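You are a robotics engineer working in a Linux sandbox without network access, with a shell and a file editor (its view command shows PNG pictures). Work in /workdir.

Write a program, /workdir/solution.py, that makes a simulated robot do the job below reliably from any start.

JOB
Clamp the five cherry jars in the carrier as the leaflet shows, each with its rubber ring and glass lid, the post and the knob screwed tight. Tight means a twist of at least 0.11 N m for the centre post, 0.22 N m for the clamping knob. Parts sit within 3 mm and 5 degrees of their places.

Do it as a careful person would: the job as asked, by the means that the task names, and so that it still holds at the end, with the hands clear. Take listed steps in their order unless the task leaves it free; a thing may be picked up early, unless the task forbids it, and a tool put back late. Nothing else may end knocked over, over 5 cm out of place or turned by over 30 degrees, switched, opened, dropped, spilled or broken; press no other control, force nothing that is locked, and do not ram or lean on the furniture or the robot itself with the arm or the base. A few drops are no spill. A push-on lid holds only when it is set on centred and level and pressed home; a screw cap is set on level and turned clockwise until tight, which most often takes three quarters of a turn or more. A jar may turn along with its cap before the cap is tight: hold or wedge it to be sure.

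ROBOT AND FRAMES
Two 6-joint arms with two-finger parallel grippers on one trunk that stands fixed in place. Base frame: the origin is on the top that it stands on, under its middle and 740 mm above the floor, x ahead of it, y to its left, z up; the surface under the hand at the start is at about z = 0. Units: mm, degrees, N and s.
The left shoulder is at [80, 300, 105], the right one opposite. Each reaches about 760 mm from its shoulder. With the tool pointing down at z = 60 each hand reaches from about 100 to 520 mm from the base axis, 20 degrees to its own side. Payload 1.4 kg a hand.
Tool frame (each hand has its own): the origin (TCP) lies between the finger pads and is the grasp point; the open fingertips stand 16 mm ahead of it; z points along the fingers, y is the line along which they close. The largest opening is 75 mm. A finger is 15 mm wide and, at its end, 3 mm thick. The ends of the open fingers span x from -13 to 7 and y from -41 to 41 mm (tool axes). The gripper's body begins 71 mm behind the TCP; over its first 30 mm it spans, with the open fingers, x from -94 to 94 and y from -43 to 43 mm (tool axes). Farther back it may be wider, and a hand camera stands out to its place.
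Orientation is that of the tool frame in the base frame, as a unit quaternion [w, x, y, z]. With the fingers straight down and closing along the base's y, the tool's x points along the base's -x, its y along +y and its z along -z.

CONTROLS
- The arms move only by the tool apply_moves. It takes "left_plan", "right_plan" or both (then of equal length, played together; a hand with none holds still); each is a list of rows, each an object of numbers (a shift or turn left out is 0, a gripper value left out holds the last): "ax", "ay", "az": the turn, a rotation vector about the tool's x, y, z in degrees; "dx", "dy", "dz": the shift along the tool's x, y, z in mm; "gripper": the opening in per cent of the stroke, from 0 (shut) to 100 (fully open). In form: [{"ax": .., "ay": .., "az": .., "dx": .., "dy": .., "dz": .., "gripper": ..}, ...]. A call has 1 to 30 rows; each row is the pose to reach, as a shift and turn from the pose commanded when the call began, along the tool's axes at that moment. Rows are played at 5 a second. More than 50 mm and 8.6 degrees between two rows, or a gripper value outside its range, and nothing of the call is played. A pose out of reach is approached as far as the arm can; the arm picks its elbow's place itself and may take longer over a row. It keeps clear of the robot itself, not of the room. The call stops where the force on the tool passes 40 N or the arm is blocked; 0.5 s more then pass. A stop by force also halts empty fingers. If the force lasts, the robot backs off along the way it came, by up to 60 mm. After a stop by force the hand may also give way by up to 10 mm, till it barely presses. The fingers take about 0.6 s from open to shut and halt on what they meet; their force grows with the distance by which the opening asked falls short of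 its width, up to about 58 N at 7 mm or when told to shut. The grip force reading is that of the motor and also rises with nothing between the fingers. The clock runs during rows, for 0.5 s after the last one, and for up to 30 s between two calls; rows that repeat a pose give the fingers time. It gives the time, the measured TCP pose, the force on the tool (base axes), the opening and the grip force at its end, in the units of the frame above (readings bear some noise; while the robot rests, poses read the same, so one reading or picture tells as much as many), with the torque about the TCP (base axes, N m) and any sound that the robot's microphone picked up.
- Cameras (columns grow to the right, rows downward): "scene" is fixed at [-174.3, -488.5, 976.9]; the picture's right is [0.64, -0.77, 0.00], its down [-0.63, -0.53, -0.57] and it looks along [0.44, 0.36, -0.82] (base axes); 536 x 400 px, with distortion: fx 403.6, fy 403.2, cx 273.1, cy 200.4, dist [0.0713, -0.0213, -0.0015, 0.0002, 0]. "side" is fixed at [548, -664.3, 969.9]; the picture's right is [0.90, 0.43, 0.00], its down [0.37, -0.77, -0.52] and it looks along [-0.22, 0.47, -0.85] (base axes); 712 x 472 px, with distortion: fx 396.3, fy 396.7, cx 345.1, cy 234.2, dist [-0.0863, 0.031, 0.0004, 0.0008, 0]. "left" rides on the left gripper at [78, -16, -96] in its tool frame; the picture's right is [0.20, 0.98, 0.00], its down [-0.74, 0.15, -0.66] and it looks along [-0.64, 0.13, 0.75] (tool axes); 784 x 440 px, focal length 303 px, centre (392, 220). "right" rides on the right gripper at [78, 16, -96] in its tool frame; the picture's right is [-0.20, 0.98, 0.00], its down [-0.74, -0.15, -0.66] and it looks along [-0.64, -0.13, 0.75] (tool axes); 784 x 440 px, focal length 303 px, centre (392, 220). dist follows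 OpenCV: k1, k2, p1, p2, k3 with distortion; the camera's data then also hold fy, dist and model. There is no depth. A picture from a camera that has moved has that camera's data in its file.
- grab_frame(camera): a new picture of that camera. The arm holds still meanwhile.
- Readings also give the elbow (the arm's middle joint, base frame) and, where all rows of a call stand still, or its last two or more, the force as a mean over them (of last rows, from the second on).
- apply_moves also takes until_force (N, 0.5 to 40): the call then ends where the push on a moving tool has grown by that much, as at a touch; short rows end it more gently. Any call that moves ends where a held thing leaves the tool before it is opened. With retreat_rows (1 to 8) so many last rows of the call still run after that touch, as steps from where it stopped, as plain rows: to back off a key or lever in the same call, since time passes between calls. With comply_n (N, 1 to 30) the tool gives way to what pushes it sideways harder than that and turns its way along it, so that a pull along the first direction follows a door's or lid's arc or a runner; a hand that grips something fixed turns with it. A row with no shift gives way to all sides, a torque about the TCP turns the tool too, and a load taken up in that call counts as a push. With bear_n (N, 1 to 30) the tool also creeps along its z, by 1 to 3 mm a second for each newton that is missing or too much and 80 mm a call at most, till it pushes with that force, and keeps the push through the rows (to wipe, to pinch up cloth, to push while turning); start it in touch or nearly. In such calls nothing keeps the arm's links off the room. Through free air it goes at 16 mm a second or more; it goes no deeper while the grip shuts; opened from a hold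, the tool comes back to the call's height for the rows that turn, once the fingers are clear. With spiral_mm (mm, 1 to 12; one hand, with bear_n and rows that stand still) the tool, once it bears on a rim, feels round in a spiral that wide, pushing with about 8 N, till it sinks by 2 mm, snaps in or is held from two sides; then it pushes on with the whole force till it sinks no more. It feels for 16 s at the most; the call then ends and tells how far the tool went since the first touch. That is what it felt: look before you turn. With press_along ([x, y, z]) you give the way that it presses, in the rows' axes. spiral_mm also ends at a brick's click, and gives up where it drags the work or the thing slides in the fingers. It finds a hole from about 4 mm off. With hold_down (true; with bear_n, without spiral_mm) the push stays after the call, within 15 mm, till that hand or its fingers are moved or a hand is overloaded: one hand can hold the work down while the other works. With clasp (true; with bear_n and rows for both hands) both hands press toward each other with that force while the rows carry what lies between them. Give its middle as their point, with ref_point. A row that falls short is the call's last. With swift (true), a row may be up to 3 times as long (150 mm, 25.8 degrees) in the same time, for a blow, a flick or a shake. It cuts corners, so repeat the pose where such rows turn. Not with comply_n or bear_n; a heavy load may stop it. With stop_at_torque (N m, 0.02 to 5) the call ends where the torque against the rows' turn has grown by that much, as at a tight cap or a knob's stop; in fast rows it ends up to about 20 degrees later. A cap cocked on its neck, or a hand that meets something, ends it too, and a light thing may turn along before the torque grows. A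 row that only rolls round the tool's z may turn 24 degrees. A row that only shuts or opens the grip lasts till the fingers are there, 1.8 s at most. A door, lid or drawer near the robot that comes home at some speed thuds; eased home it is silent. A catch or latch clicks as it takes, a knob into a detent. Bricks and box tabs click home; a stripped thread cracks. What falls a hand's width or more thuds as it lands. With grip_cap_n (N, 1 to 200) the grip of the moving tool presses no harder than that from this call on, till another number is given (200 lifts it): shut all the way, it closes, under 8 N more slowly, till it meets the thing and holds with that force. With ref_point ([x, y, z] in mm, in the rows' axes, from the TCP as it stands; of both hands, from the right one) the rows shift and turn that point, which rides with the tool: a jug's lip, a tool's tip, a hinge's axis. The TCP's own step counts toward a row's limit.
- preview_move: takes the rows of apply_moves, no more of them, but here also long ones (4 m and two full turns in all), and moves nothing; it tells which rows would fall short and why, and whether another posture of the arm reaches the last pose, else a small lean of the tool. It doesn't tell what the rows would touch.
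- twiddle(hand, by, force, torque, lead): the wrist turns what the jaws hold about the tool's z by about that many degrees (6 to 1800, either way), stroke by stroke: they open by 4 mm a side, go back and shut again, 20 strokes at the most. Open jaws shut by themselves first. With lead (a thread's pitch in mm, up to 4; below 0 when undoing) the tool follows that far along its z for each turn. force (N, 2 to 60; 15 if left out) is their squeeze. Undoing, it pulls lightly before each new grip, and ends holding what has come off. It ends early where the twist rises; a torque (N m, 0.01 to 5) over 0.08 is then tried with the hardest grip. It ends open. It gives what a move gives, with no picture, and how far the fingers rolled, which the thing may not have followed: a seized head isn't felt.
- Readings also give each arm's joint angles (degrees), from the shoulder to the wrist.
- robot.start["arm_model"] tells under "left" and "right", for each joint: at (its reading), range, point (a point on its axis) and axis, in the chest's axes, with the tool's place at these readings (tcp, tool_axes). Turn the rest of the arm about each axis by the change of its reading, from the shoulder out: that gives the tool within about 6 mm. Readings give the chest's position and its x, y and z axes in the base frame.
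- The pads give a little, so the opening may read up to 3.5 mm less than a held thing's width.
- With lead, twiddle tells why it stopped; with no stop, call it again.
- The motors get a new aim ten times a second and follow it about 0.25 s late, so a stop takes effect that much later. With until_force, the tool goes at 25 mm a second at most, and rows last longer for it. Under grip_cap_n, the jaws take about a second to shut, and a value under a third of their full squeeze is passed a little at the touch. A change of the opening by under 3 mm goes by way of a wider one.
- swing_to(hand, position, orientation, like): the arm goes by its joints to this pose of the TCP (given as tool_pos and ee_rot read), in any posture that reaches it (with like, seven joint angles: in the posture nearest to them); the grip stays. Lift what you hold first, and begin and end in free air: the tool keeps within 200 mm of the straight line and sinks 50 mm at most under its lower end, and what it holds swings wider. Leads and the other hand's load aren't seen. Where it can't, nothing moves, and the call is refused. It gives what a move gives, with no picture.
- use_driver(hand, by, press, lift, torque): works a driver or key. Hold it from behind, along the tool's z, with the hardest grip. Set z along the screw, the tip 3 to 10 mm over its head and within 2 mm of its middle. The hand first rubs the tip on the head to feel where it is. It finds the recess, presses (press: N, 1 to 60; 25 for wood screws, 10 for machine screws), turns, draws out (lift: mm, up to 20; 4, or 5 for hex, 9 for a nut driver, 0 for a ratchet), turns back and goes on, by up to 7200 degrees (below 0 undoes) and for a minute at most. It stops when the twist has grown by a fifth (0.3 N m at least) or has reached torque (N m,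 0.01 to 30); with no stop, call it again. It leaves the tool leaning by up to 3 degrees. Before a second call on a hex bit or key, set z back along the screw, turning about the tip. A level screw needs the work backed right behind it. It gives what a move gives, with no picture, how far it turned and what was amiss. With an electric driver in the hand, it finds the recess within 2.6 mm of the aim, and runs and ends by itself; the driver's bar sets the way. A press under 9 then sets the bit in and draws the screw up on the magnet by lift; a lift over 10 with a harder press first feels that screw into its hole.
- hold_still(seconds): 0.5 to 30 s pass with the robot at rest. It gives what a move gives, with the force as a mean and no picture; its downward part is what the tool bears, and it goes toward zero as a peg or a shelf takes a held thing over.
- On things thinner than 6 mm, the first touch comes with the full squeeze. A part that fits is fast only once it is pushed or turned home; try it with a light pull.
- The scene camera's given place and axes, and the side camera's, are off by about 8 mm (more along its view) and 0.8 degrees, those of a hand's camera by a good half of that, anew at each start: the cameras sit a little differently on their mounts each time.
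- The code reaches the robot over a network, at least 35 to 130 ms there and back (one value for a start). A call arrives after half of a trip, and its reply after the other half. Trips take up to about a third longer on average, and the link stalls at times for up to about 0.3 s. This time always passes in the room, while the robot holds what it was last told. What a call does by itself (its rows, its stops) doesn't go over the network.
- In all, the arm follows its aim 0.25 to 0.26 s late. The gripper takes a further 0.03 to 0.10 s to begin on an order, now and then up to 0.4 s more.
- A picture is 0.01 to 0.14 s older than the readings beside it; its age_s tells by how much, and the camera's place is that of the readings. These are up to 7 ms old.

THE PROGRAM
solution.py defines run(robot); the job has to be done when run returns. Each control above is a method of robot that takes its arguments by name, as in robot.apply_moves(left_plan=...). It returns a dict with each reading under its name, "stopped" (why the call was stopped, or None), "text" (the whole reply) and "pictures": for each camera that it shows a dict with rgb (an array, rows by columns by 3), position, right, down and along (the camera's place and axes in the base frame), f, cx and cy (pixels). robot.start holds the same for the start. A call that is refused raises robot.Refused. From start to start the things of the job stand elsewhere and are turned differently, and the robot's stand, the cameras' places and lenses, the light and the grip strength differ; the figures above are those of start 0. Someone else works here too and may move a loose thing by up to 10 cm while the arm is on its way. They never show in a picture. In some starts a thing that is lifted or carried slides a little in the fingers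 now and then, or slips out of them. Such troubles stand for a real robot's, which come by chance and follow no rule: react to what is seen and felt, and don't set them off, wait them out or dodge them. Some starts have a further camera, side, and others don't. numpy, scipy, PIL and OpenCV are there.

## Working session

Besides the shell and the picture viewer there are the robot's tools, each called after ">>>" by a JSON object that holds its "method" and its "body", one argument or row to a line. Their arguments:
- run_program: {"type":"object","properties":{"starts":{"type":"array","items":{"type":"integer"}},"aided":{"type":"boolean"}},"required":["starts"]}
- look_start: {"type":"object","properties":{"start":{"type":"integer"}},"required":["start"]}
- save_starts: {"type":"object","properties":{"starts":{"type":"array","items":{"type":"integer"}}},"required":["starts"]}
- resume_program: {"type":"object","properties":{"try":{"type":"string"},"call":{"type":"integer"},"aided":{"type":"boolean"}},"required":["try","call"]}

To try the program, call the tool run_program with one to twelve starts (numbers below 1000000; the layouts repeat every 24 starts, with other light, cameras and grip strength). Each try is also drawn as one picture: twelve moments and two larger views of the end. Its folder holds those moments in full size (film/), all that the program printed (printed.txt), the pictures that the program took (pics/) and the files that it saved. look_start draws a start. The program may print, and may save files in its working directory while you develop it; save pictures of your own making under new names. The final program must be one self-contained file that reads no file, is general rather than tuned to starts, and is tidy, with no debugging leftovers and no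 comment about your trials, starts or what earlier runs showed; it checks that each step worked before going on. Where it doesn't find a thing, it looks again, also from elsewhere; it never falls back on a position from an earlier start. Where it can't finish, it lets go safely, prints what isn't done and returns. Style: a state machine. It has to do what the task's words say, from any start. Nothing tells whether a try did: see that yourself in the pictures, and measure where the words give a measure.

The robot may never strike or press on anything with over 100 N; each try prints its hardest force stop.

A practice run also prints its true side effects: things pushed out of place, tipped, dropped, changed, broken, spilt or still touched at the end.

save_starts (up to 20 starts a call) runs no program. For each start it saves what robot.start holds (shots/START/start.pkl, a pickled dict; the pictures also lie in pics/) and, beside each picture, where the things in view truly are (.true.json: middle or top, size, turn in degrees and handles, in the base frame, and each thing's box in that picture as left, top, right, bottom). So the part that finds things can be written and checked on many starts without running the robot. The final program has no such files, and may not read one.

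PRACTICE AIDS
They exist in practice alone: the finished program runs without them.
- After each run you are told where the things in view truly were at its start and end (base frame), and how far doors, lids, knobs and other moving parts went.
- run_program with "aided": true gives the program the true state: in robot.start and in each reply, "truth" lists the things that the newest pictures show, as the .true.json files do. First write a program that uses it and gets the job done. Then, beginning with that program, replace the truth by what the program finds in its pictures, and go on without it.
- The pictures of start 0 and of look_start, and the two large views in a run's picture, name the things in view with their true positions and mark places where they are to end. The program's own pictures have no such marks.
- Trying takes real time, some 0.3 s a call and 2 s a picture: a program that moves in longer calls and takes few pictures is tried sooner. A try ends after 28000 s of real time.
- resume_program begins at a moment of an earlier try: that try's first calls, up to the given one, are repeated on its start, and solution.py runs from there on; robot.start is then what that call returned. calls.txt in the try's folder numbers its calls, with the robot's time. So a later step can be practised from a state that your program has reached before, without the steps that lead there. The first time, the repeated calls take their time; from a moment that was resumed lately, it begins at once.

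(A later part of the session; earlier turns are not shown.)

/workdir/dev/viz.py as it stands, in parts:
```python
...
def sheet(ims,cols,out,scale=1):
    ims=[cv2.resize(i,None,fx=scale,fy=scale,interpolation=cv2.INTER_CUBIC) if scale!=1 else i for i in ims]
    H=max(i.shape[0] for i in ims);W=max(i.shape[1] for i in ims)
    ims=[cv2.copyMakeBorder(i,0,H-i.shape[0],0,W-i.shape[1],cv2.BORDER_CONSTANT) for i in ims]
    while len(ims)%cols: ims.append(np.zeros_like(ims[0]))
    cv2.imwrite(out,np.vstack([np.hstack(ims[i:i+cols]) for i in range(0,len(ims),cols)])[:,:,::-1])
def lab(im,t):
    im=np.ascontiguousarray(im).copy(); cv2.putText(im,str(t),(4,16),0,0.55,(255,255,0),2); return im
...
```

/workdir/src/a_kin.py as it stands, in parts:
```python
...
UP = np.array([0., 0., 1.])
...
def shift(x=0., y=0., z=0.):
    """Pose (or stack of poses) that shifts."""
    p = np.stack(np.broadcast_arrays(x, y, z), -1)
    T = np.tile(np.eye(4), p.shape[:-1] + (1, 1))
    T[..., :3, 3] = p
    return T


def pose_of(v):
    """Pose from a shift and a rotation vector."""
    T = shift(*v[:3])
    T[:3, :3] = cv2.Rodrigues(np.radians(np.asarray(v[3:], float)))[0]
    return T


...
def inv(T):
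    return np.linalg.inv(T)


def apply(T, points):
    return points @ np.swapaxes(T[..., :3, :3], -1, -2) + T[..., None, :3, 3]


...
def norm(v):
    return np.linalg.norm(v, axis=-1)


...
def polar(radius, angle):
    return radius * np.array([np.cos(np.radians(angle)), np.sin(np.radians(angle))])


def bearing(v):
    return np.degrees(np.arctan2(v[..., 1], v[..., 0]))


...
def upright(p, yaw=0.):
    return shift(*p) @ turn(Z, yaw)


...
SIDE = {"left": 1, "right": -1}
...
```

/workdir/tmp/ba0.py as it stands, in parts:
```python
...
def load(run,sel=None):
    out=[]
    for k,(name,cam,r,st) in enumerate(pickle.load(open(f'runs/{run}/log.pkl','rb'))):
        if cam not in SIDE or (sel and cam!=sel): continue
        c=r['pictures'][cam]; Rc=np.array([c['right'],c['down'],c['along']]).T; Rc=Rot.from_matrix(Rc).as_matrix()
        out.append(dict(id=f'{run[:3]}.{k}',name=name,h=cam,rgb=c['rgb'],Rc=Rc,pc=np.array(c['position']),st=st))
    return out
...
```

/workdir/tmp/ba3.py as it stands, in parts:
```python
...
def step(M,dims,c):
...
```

View /workdir/tmp/a.png

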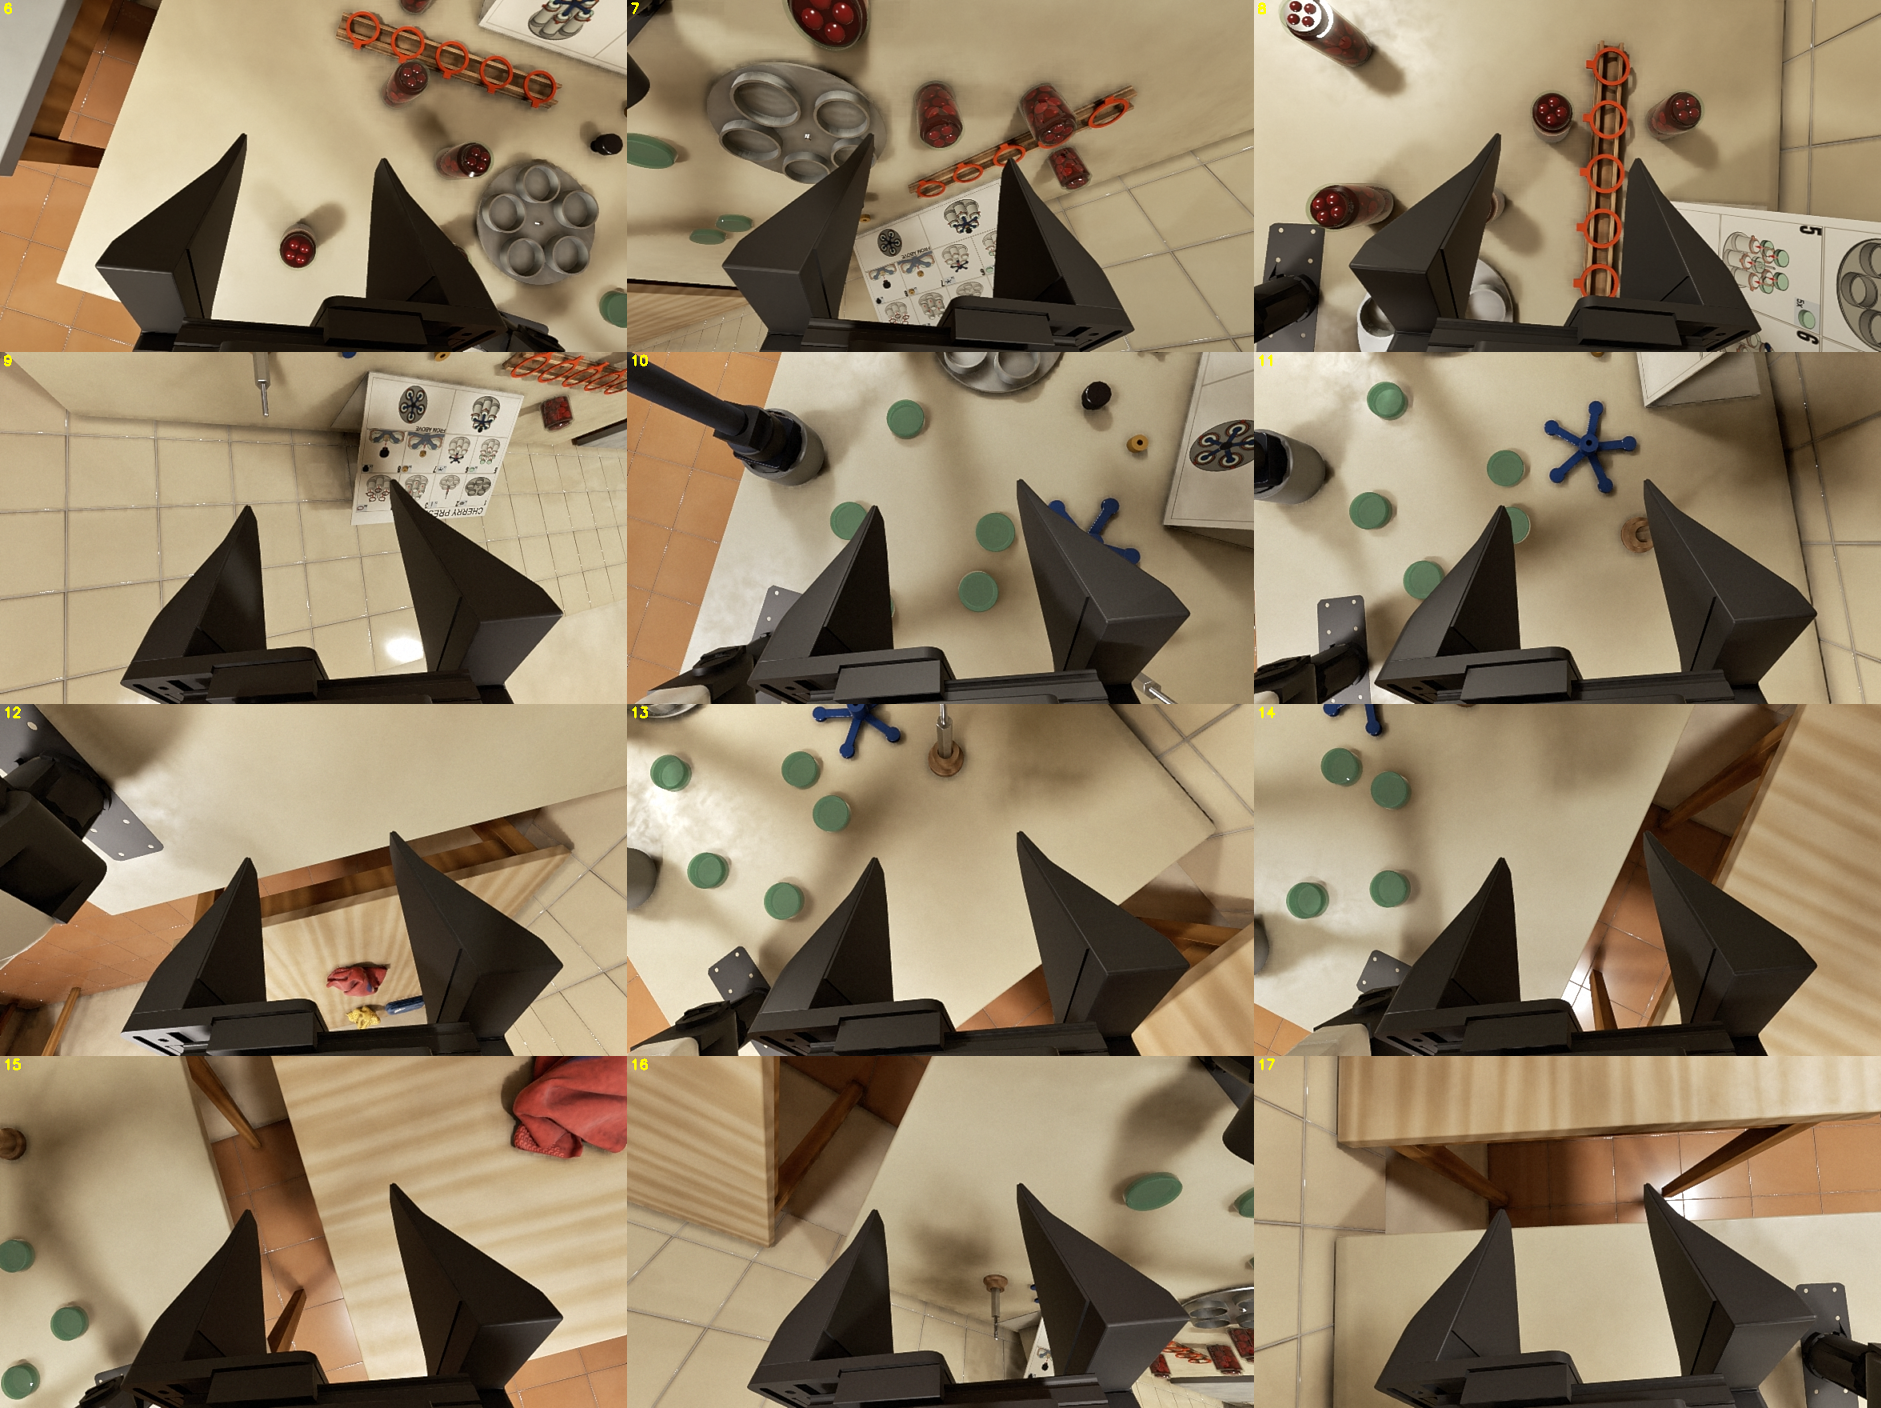

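```bash
cd /workdir; python - <<'E'
exec(open('dev/viz.py').read())
L=pickle.load(open('runs/004_start0/log.pkl','rb'))
ims=[L[i][2]['pictures']['left']['rgb'][10:200,310:470] for i in (27,28,29,30)]
sheet(ims,4,'tmp/a.png',3)
L=pickle.load(open('runs/005_start0/log.pkl','rb'))
ims=[L[i][2]['pictures']['right']['rgb'][0:270,310:470] for i in (18,19,20,21)]
sheet(ims,4,'tmp/b.png',3)
a=cv2.imread('tmp/a.png');b=cv2.imread('tmp/b.png');cv2.imwrite('tmp/a.png',np.vstack([a,b]))
E
```

```text
(no output)
```

View /workdir/tmp/a.png

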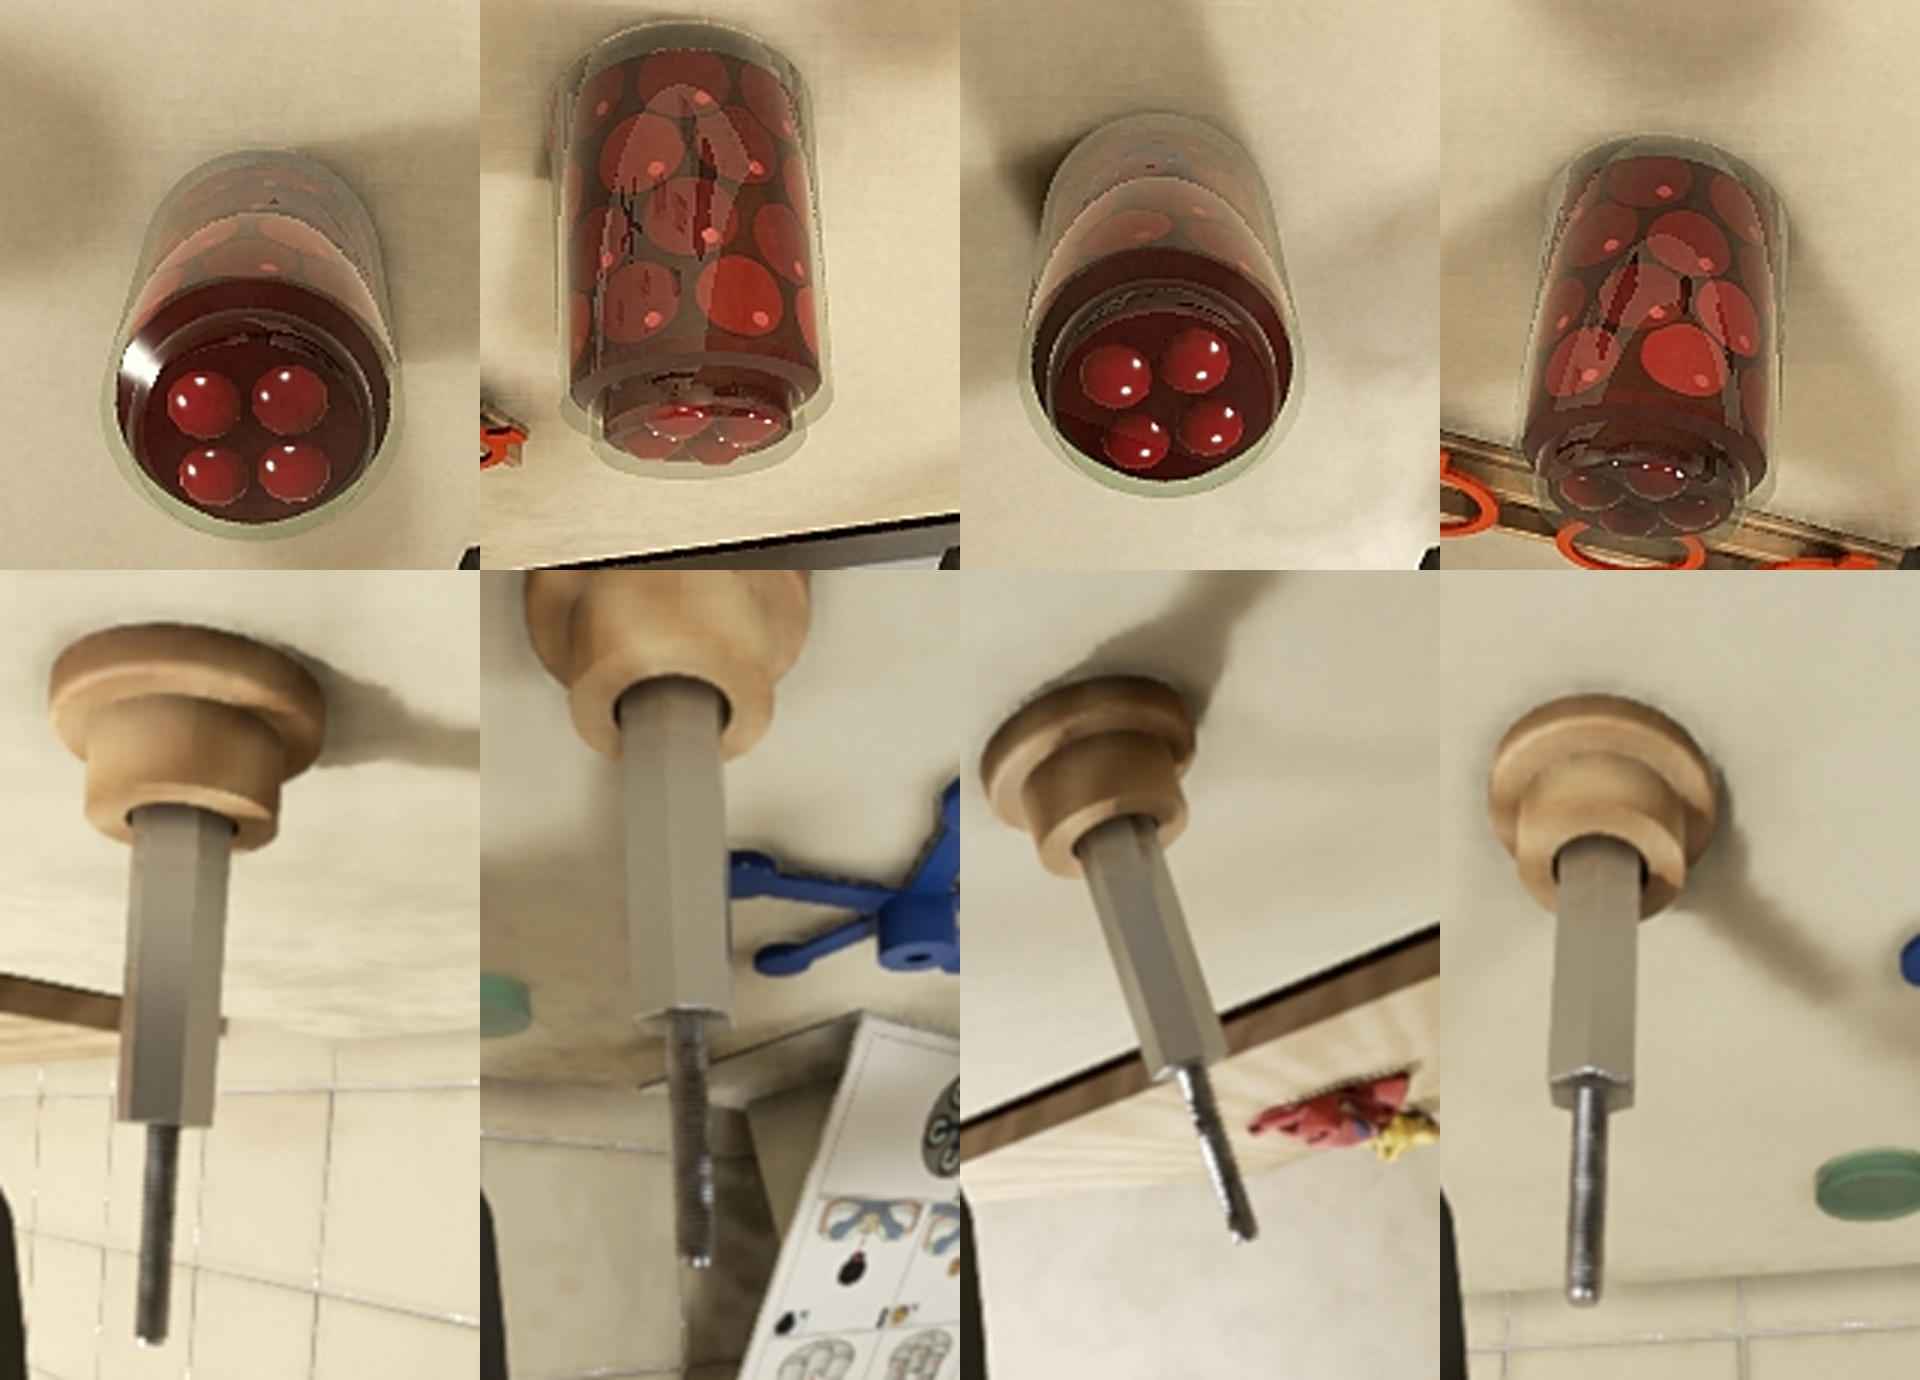

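```bash
cd /workdir; cat > src/b_solids.py <<'E'


# ---------------------------------------------------------------- solids

class Tube:
    """Upright cylinder, with or without a bore."""

    def __init__(self, radius, bottom, top, bore=0., at=(0., 0.), step=2.5):
        self.radius, self.bottom, self.top, self.bore, self.step = radius, bottom, top, bore, step
        self.at = np.array([at[0], at[1], 0.])

    def hit(self, eye, rays):
        """Multiple of each ray at which it meets the solid; inf for a miss."""
        eye = eye - self.at
        down = np.where(np.abs(rays[:, 2]) < 1e-9, 1e-9, rays[:, 2])
        low, high = (self.bottom - eye[2]) / down, (self.top - eye[2]) / down
        flat = (rays[:, :2] ** 2).sum(1) + 1e-12
        mid = -(rays[:, :2] @ eye[:2]) / flat
        offset = mid ** 2 - eye[:2] @ eye[:2] / flat
        half = np.sqrt(np.maximum(offset + self.radius ** 2 / flat, 0))
        enter = np.maximum(np.minimum(low, high), mid - half)
        leave = np.minimum(np.maximum(low, high), mid + half)
        half = np.sqrt(np.maximum(offset + self.bore ** 2 / flat, 0))
        enter = np.where(np.abs(enter - mid) < half, mid + half, enter)
        return np.where((enter < leave) & (enter > 0), enter, np.inf)

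    def edges(self, eye):
        """Points and tangents of the rims and of the sides as seen from eye."""
        points, tangents = [], []
        for radius in (self.radius, self.bore):
            count = max(int(2 * np.pi * radius / self.step), 20) if radius else 0
            x, y = polar(1, np.linspace(1, 361, count, endpoint=False))
            for z in (self.bottom, self.top):
                points.append(np.c_[radius * x, radius * y, np.full(count, z)])
                tangents.append(np.c_[-y, x, 0 * x])
        eye = eye - self.at
        half = np.degrees(np.arccos(min(self.radius / (norm(eye[:2]) + 1e-9), 1)))
        for angle in (bearing(eye) - half, bearing(eye) + half):
            foot = polar(self.radius, angle)
            side = segment([*foot, self.bottom], [*foot, self.top], self.step)
            points.append(side[0])
            tangents.append(side[1])
        return np.vstack(points) + self.at, np.vstack(tangents)


class Prism:
    """Upright prism on a convex, anticlockwise polygon."""

    def __init__(self, corners, bottom, top, step=2.5):
        corners = np.array(corners, float)
        sides = np.roll(corners, -1, 0) - corners
        self.normals = np.vstack([np.c_[sides[:, 1], -sides[:, 0], 0 * sides[:, 0]], UP, -UP])
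        self.offsets = np.r_[(self.normals[:-2, :2] * corners).sum(1), top, -bottom]
        lines = [segment([*a, z0], [*b, z1], step) for a, side in zip(corners, sides)
                 for b, z0, z1 in ((a + side, bottom, bottom), (a + side, top, top), (a, bottom, top))]
        self.lines = tuple(np.vstack(part) for part in zip(*lines))

    def hit(self, eye, rays):
        slope = rays @ self.normals.T
        slope = np.where(np.abs(slope) < 1e-9, 1e-9, slope)
        cut = (self.offsets - self.normals @ eye) / slope
        enter, leave = np.where(slope < 0, cut, -np.inf).max(1), np.where(slope > 0, cut, np.inf).min(1)
        return np.where((enter < leave) & (enter > 0), enter, np.inf)

    def edges(self, eye):
        return self.lines


def segment(a, b, step):
    """Evenly spaced points between a and b, and their tangents."""
    a, b = np.array(a, float), np.array(b, float)
    count = max(int(norm(b - a) / step), 1)
    return a + np.outer((np.arange(count) + .5) / count, b - a), np.tile((b - a) / norm(b - a), (count, 1))


def bar(start, end, width, angle=0.):
    """Corners of a rectangle that runs outward in the direction angle."""
    along, across = polar(1, angle), polar(width / 2, angle + 90)
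    return [start * along - across, end * along - across, end * along + across, start * along + across]


def first_hit(solids, eye, rays):
    return np.min([solid.hit(eye, rays) for solid in solids], 0)
E
cat > dev/dims.py <<'E'
DIM=dict(cR=104,cz=6,cP=66.3,cri=29.3,cro=32.5,ch=22,sr=3.5,sz=16,
 jr=25.4,jz0=3,jz1=62,jn=19.3,jz2=71, lr=28.3,lh=11,lr2=26,lh2=13, rr=28.45,ri=23,rh=3,rt=37.5,rw=11.6,
 hr=13.4,hh=24,hb=4.5,aw=11.7,az0=2,az1=6.3,pR=66.2,pr=11.4,ph=5.9, wr=12,wh=10,wb=4.5, kr=18,kz=12.5,kh=23,kn=10.7,
 br=28,bh=8,b2=19,b2h=28,bb=11, xr=9.5,xh=88,tr=3,th=135)
def shapes(D):
    g=type('D',(),D); five=np.arange(5)*72
    return dict(
     carrier=[Tube(g.cR,0,g.cz,step=5)]+[Tube(g.cro,g.cz,g.ch,g.cri,polar(g.cP,a),4) for a in five]+[Tube(g.sr,g.cz,g.sz)],
     jar=[Tube(g.jr,g.jz0,g.jz1),Tube(g.jn,g.jz1,g.jz2)],
     lid=[Tube(g.lr,0,g.lh),Tube(g.lr2,g.lh,g.lh2)],
     ring=[Tube(g.rr,0,g.rh,g.ri),Prism(bar(g.rr-2,g.rt,g.rw),0,g.rh,1.5)],
     star=[Tube(g.hr,g.az0,g.hh,g.hb)]+[Prism(bar(10,g.pR,g.aw,a),g.az0,g.az1,5) for a in five]+[Tube(g.pr,0,g.ph,0,polar(g.pR,a),3) for a in five],
     washer=[Tube(g.wr,0,g.wh,g.wb,step=1.5)],
     knob=[Tube(g.kr,g.kz,g.kh,step=2),Tube(g.kn,0,g.kz,step=2)],
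     stand=[Tube(g.br,0,g.bh),Tube(g.b2,g.bh,g.b2h,g.bb)],
     post=[Prism([polar(g.xr,a) for a in np.arange(6)*60],0,g.xh),Tube(g.tr,g.xh,g.th,step=2)])
SOLIDS=shapes(DIM)
E
cat > src/d_picture.py <<'E'


# ---------------------------------------------------------------- pictures and outline fitting

FOCAL, CENTRE, SIZE = 303.2, np.array([391.5, 219.5]), np.array([784, 440])
MIRROR = np.diag([1., -1., 1., 1.])


def project(points):
    return points[..., :2] / np.maximum(points[..., 2:], 1) * FOCAL + CENTRE


def rays_of(pixels):
    return np.c_[(pixels - CENTRE) / FOCAL, np.ones(len(pixels))]


def sample(image, pixels):
    pixels = pixels.astype(np.float32)
    return cv2.remap(image, pixels[..., 0], pixels[..., 1], cv2.INTER_LINEAR)


def blurred(image, sigma):
    return cv2.GaussianBlur(image, (0, 0), sigma)


def ramp(x, zero, one):
    return np.clip((x - zero) / (one - zero), 0, 1)


# How much a pixel looks like each kind, from its log redness, blueness and lightness against the table's.
COLOURS = {
    "ring": lambda red, blue, light: ramp(red, .45, .85) * ramp(blue, .05, -.2),
    "jar": lambda red, blue, light: ramp(red, .1, .4) * ramp(light, -.2, -.6) * ramp(blue, -.25, -.05),
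    "lid": lambda red, blue, light: ramp(red, -.08, -.26) * ramp(blue, .5, .3),
    "star": lambda red, blue, light: ramp(blue, .25, .65),
    "washer": lambda red, blue, light: ramp(blue, -.12, -.4) * ramp(red, .6, .4),
    "knob": lambda red, blue, light: ramp(light, -.8, -1.5) * ramp(np.abs(red), .5, .3),
    "stand": lambda red, blue, light: ramp(red, .08, .2) * ramp(red, .7, .5) * ramp(blue, .1, -.05),
}


class Picture:
    """A hand camera's picture, with the maps that outlines are matched against."""

    def __init__(self, rgb, table_tint=None):
        self.smooth = blurred(rgb.astype(np.float32), .7)
        log = np.log(self.smooth + 6)
        red, blue, light = log[..., 0] - log[..., 1], log[..., 2] - log[..., 1], log.mean(2)
        bright = light > np.percentile(light, 40)
        self.tint = np.array([np.median(red[bright]), np.median(blue[bright])])
        tint = self.tint if table_tint is None else table_tint.astype(np.float32)
        self.colour = red - tint[0], blue - tint[1], light - np.median(light[bright])
        self.hidden = np.zeros(light.shape, bool)
        root = blurred(np.log(self.smooth + 40), .6)
        gx, gy = cv2.Scharr(root, -1, 1, 0) / 32, cv2.Scharr(root, -1, 0, 1) / 32
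        energy = (gx ** 2 + gy ** 2).mean(2)
        floor = 5 * np.percentile(energy, 35) + 3e-5
        self.maps = {("edges", 0): np.dstack([(gx ** 2 - gy ** 2).mean(2), 2 * (gx * gy).mean(2)])
                     / (energy + floor)[..., None]}

    def map(self, kind, blur=0):
        """Likeness to a kind's colour, or for "edges" the doubled direction of the edges."""
        if (kind, blur) not in self.maps:
            self.maps[kind, blur] = blurred(self.map(kind), blur) if blur else COLOURS[kind](*self.colour)
        return self.maps[kind, blur]

    def shows(self, points):
        """Which points (camera frame) lie in the picture and beside the fingers."""
        pixels = project(points)
        inside = (points[:, 2] > 20) & (np.abs(pixels - CENTRE) < SIZE / 2 - 5).all(1)
        column, row = np.clip(pixels, 0, SIZE - 1).astype(int).T
        return inside & ~self.hidden[row, column]


class Outline:
    """The visible edge points of a kind at pose T in the camera frame; others are (kind, pose) that may hide it."""

    def __init__(self, picture, kind, T, others=()):
        self.picture, self.kind, self.T = picture, kind, T
        solids, eye = SOLIDS[kind], inv(T)[:3, 3]
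        points, tangents = (np.vstack(part) for part in zip(*[solid.edges(eye) for solid in solids]))
        index = np.flatnonzero(first_hit(solids, eye, points - eye) > 1 - .6 / norm(points - eye))
        whole = len(index)
        index = index[picture.shows(apply(T, points[index]))]
        for other, pose in others:
            rays = apply(T, points[index]) @ pose[:3, :3]
            index = index[first_hit(SOLIDS[other], inv(pose)[:3, 3], rays) > 1]
        self.index, self.points, self.share = index, points[index], len(index) / max(whole, 1)
        self.pixels = project(apply(T, self.points))
        along = project(apply(T, self.points + .1 * tangents[index])) - self.pixels
        self.normals = along[:, ::-1] * [1, -1] / (norm(along)[:, None] + 1e-9)
        behind, ahead = (np.isfinite(first_hit(solids, eye, rays_of(self.pixels + k * self.normals) @ T[:3, :3]))
                         for k in (-.4, .4))
        self.normals[ahead & ~behind] *= -1
        self.coloured = (behind != ahead) & (kind in COLOURS)

    def moved(self, steps, every=1):
        """Pixels of the points under each of several small steps (shift and turn in the thing's axes)."""
        points = self.points[::every]
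        return project(apply(self.T, points + steps[:, None, :3] + np.cross(np.radians(steps[:, None, 3:]), points)))

    def support(self, pixels, blur, every=1):
        """How well the picture bears out the outline at these pixels: (edge, colour) between 0 and 1."""
        normals, coloured = self.normals[::every], self.coloured[::every]
        doubled = np.c_[normals[:, 0] ** 2 - normals[:, 1] ** 2, 2 * normals.prod(1)]
        edge = (sample(self.picture.map("edges", blur), pixels) * doubled).sum(2).mean(1)
        if not coloured.any():
            return edge, edge
        likeness, reach = self.picture.map(self.kind, blur), max(blur, 1.5) * normals[coloured]
        pixels = pixels[:, coloured]
        return edge, (sample(likeness, pixels - reach) - sample(likeness, pixels + reach)).mean(1)

    def offsets(self, reach):
        """Distance along each normal to the picture's edge, and whether there is one."""
        steps = np.arange(-reach - 2, reach + 2.01, .5)
        line = self.pixels[:, None] + steps[:, None] * self.normals[:, None]
        along = (self.normals[:, ::-1] * [1, -1])[:, None]
        profile = sum(sample(self.picture.smooth, line + k * along) for k in (-1, 0, 1)) / 3
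        slope = norm(profile[:, 2:] - profile[:, :-2])
        before, here, after = slope[:, 2:-4], slope[:, 3:-3], slope[:, 4:-2]
        merit = np.sqrt(here) * (here >= before) * (here >= after) * (here > 4) * np.exp(-.5 * (steps[4:-4] / reach) ** 2)
        if self.coloured.any():
            likeness = sample(self.picture.map(self.kind), line)
            fall = likeness[:, :-8] - likeness[:, 8:] + likeness[:, 2:-6] - likeness[:, 6:-2]
            merit = np.where(self.coloured[:, None], merit * np.where(fall > .4, fall, 0), merit)
        best = np.arange(len(merit)), merit.argmax(1)
        bend = np.minimum(before[best] - 2 * here[best] + after[best], -1e-6)
        return steps[4:-4][best[1]] + .25 * np.clip((before[best] - after[best]) / bend, -2, 2), merit[best] > 0

    def jacobian(self):
        """Pixels that each point moves along its normal for a small step."""
        depth = apply(self.T, self.points)[:, 2:]
        push = np.c_[self.normals * FOCAL, -((self.pixels - CENTRE) * self.normals).sum(1)] / depth @ self.T[:3, :3]
        return np.c_[push, np.radians(np.cross(self.points, push))]


def root_of(covariance):
    values, vectors = np.linalg.eigh(covariance)
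    return vectors * np.sqrt(np.maximum(values, 0))


def search(outline, root):
    """Coarse to fine sampling for the best step; steps are root @ (standard normal draws)."""
    rng = np.random.default_rng(0)
    every = len(outline.points) // 120 + 1
    mean, spread = np.zeros(6), 1.3 * np.eye(6)
    for _ in range(9):
        draws = mean + rng.normal(size=(300, 6)) @ spread.T
        pixels = outline.moved(draws @ root.T, every)
        scatter = np.sqrt(pixels.var(0).mean())
        if scatter < .6:
            break
        blur = int(2 ** np.clip(np.round(np.log2(scatter / 2.5)), 0, 3))
        edge, colour = outline.support(pixels, blur, every)
        elite = draws[np.argsort(.002 * norm(draws) ** 2 - edge - colour)[:16]]
        mean = (elite[:4].mean(0) + elite.mean(0)) / 2
        spread = root_of(.8 * np.cov(elite.T) + .12 * spread @ spread.T)
    return root @ mean


class Fit:
    """Pose of a kind in a picture, from a guess T and its covariance in the thing's axes.

    step leads from T to the pose found; information and pull state what the picture alone says about the step.
    """

    EDGE_NOISE, COMMON_NOISE = .5, np.array([.15, .15, .3])

    def __init__(self, picture, kind, T, covariance, others=()):
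        self.quality = self.surprise = 0.
        self.outline = Outline(picture, kind, T, others)
        if not self.in_view:
            return
        root = root_of(covariance)
        self.step = search(self.outline, root)
        for reach in (3., 2.5, 2., 1.5, 1.5):
            self.outline = Outline(picture, kind, T @ pose_of(self.step), others)
            if not self.in_view:
                return
            self.refine(root, reach)
        self.edge, self.colour = (score[0] for score in self.outline.support(self.outline.pixels[None], 0))
        self.quality = min(self.edge, self.colour)

    @property
    def in_view(self):
        return len(self.outline.points) > 20 and self.outline.share > .2

    def refine(self, root, reach):
        """One robust Gauss-Newton step; a common shift and swell of the outline are allowed for."""
        outline = self.outline
        offsets, found = outline.offsets(reach)
        own = outline.jacobian()
        J = np.c_[own, np.c_[outline.normals, outline.coloured] * self.COMMON_NOISE]
        wanted, miss = offsets + own @ self.step, offsets
        spacing = np.median(norm(np.diff(outline.pixels, axis=0)))
        for _ in range(3):
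            weight = found * min(spacing / 5, 1) / (self.EDGE_NOISE * (1 + (miss / (.6 * reach)) ** 2)) ** 2
            H, g = J.T @ (J * weight[:, None]), J.T @ (weight * wanted)
            common = np.linalg.inv(H[6:, 6:] + np.eye(3))
            self.information = H[:6, :6] - H[:6, 6:] @ common @ H[6:, :6]
            self.pull = g[:6] - H[:6, 6:] @ common @ g[6:]
            draw = np.linalg.solve(np.eye(6) + root.T @ self.information @ root, root.T @ self.pull)
            self.step = root @ draw
            miss = wanted - J @ np.r_[self.step, common @ (g[6:] - H[6:, :6] @ self.step)]
        self.surprise = norm(draw)
        self.agreement = np.mean(found & (np.abs(miss) < .7))
E
cat > dev/load.py <<'E'
import os; os.environ['OMP_NUM_THREADS']='1'; os.environ['OPENBLAS_NUM_THREADS']='1'
import json,pickle,time,glob,sys
for _f in ('src/a_kin.py','src/b_solids.py','dev/dims.py','src/d_picture.py','dev/viz.py'): exec(compile(open('/workdir/'+_f).read(),_f,'exec'))
np.set_printoptions(precision=2,suppress=True,linewidth=170)
def draw(im,ol,scale=1,col=None):
    for (x,y),s in zip(ol.pixels,ol.coloured): cv2.circle(im,(int(round((x+.5)*scale-.5)),int(round((y+.5)*scale-.5))),0 if scale<2.5 else 1,col or((0,255,255) if s else (255,0,255)),-1)
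def crop(rgb,ols,t='',S=380):
    p=np.vstack([o.pixels for o in ols]); c=(p.min(0)+p.max(0))/2; w=max((p.max(0)-p.min(0)).max()*1.25,50); k=S/w
    im=cv2.warpAffine(rgb,np.array([[k,0,S/2-k*c[0]],[0,k,S/2-k*c[1]]]),(S,S),flags=cv2.INTER_CUBIC)
    for o in ols:
        for q,s in zip(o.pixels,o.coloured): cv2.circle(im,tuple(np.round((q-c)*k+S/2).astype(int).tolist()),1 if k>2 else 0,(0,255,255) if s else (255,0,255),-1)
    return lab(im,t)
E
cat > tmp/g1.py <<'E'
exec(open('dev/load.py').read())
V,OB,D=pickle.load(open('tmp/ba3.pkl','rb'))
logs={r[:3]:pickle.load(open(f'runs/{r}/log.pkl','rb')) for r in('004_start0','005_start0')}
MASK={h:cv2.dilate((cv2.imread(f'tmp/mean_{h}.png',0)<90).astype(np.uint8),np.ones((11,11)))>0 for h in SIDE}
for v in V:
    l=logs[v['id'][:3]][int(v['id'][4:])]; v['name']=l[0]; v['rgb']=l[2]['pictures'][v['h']]['rgb']; v['T']=shift(*v['p']); v['T'][:3,:3]=v['R']
    v['pic']=Picture(v['rgb']); v['pic'].hidden=MASK[v['h']]
if __name__=='__main__':
  ims=[]
  for v in V:
    for o in OB:
        if o['kind']!=v['name'] and not(o['kind']=='stand' and v['name']=='post'): continue
        T=inv(v['T'])@upright(o['p'],o['yaw'])
        if norm(T[:3,3])>300 or norm(project(T[:3,3])-[392,130])>150: continue
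        t=time.time(); f=Fit(v['pic'],o['kind'],T@pose_of([3,-3,1,0,0,0]),np.diag([5,5,3,1,1,15 if o['kind']=='post' else 3])**2)
        if f.quality: ims.append(crop(v['rgb'],[f.outline],f'{f.edge:.2f} {f.colour:.2f} {f.agreement:.2f} {time.time()-t:.2f}s',270))
  sheet(ims[:42],7,'tmp/a.png')
E
python tmp/g1.py
```

```text
(no output)
```

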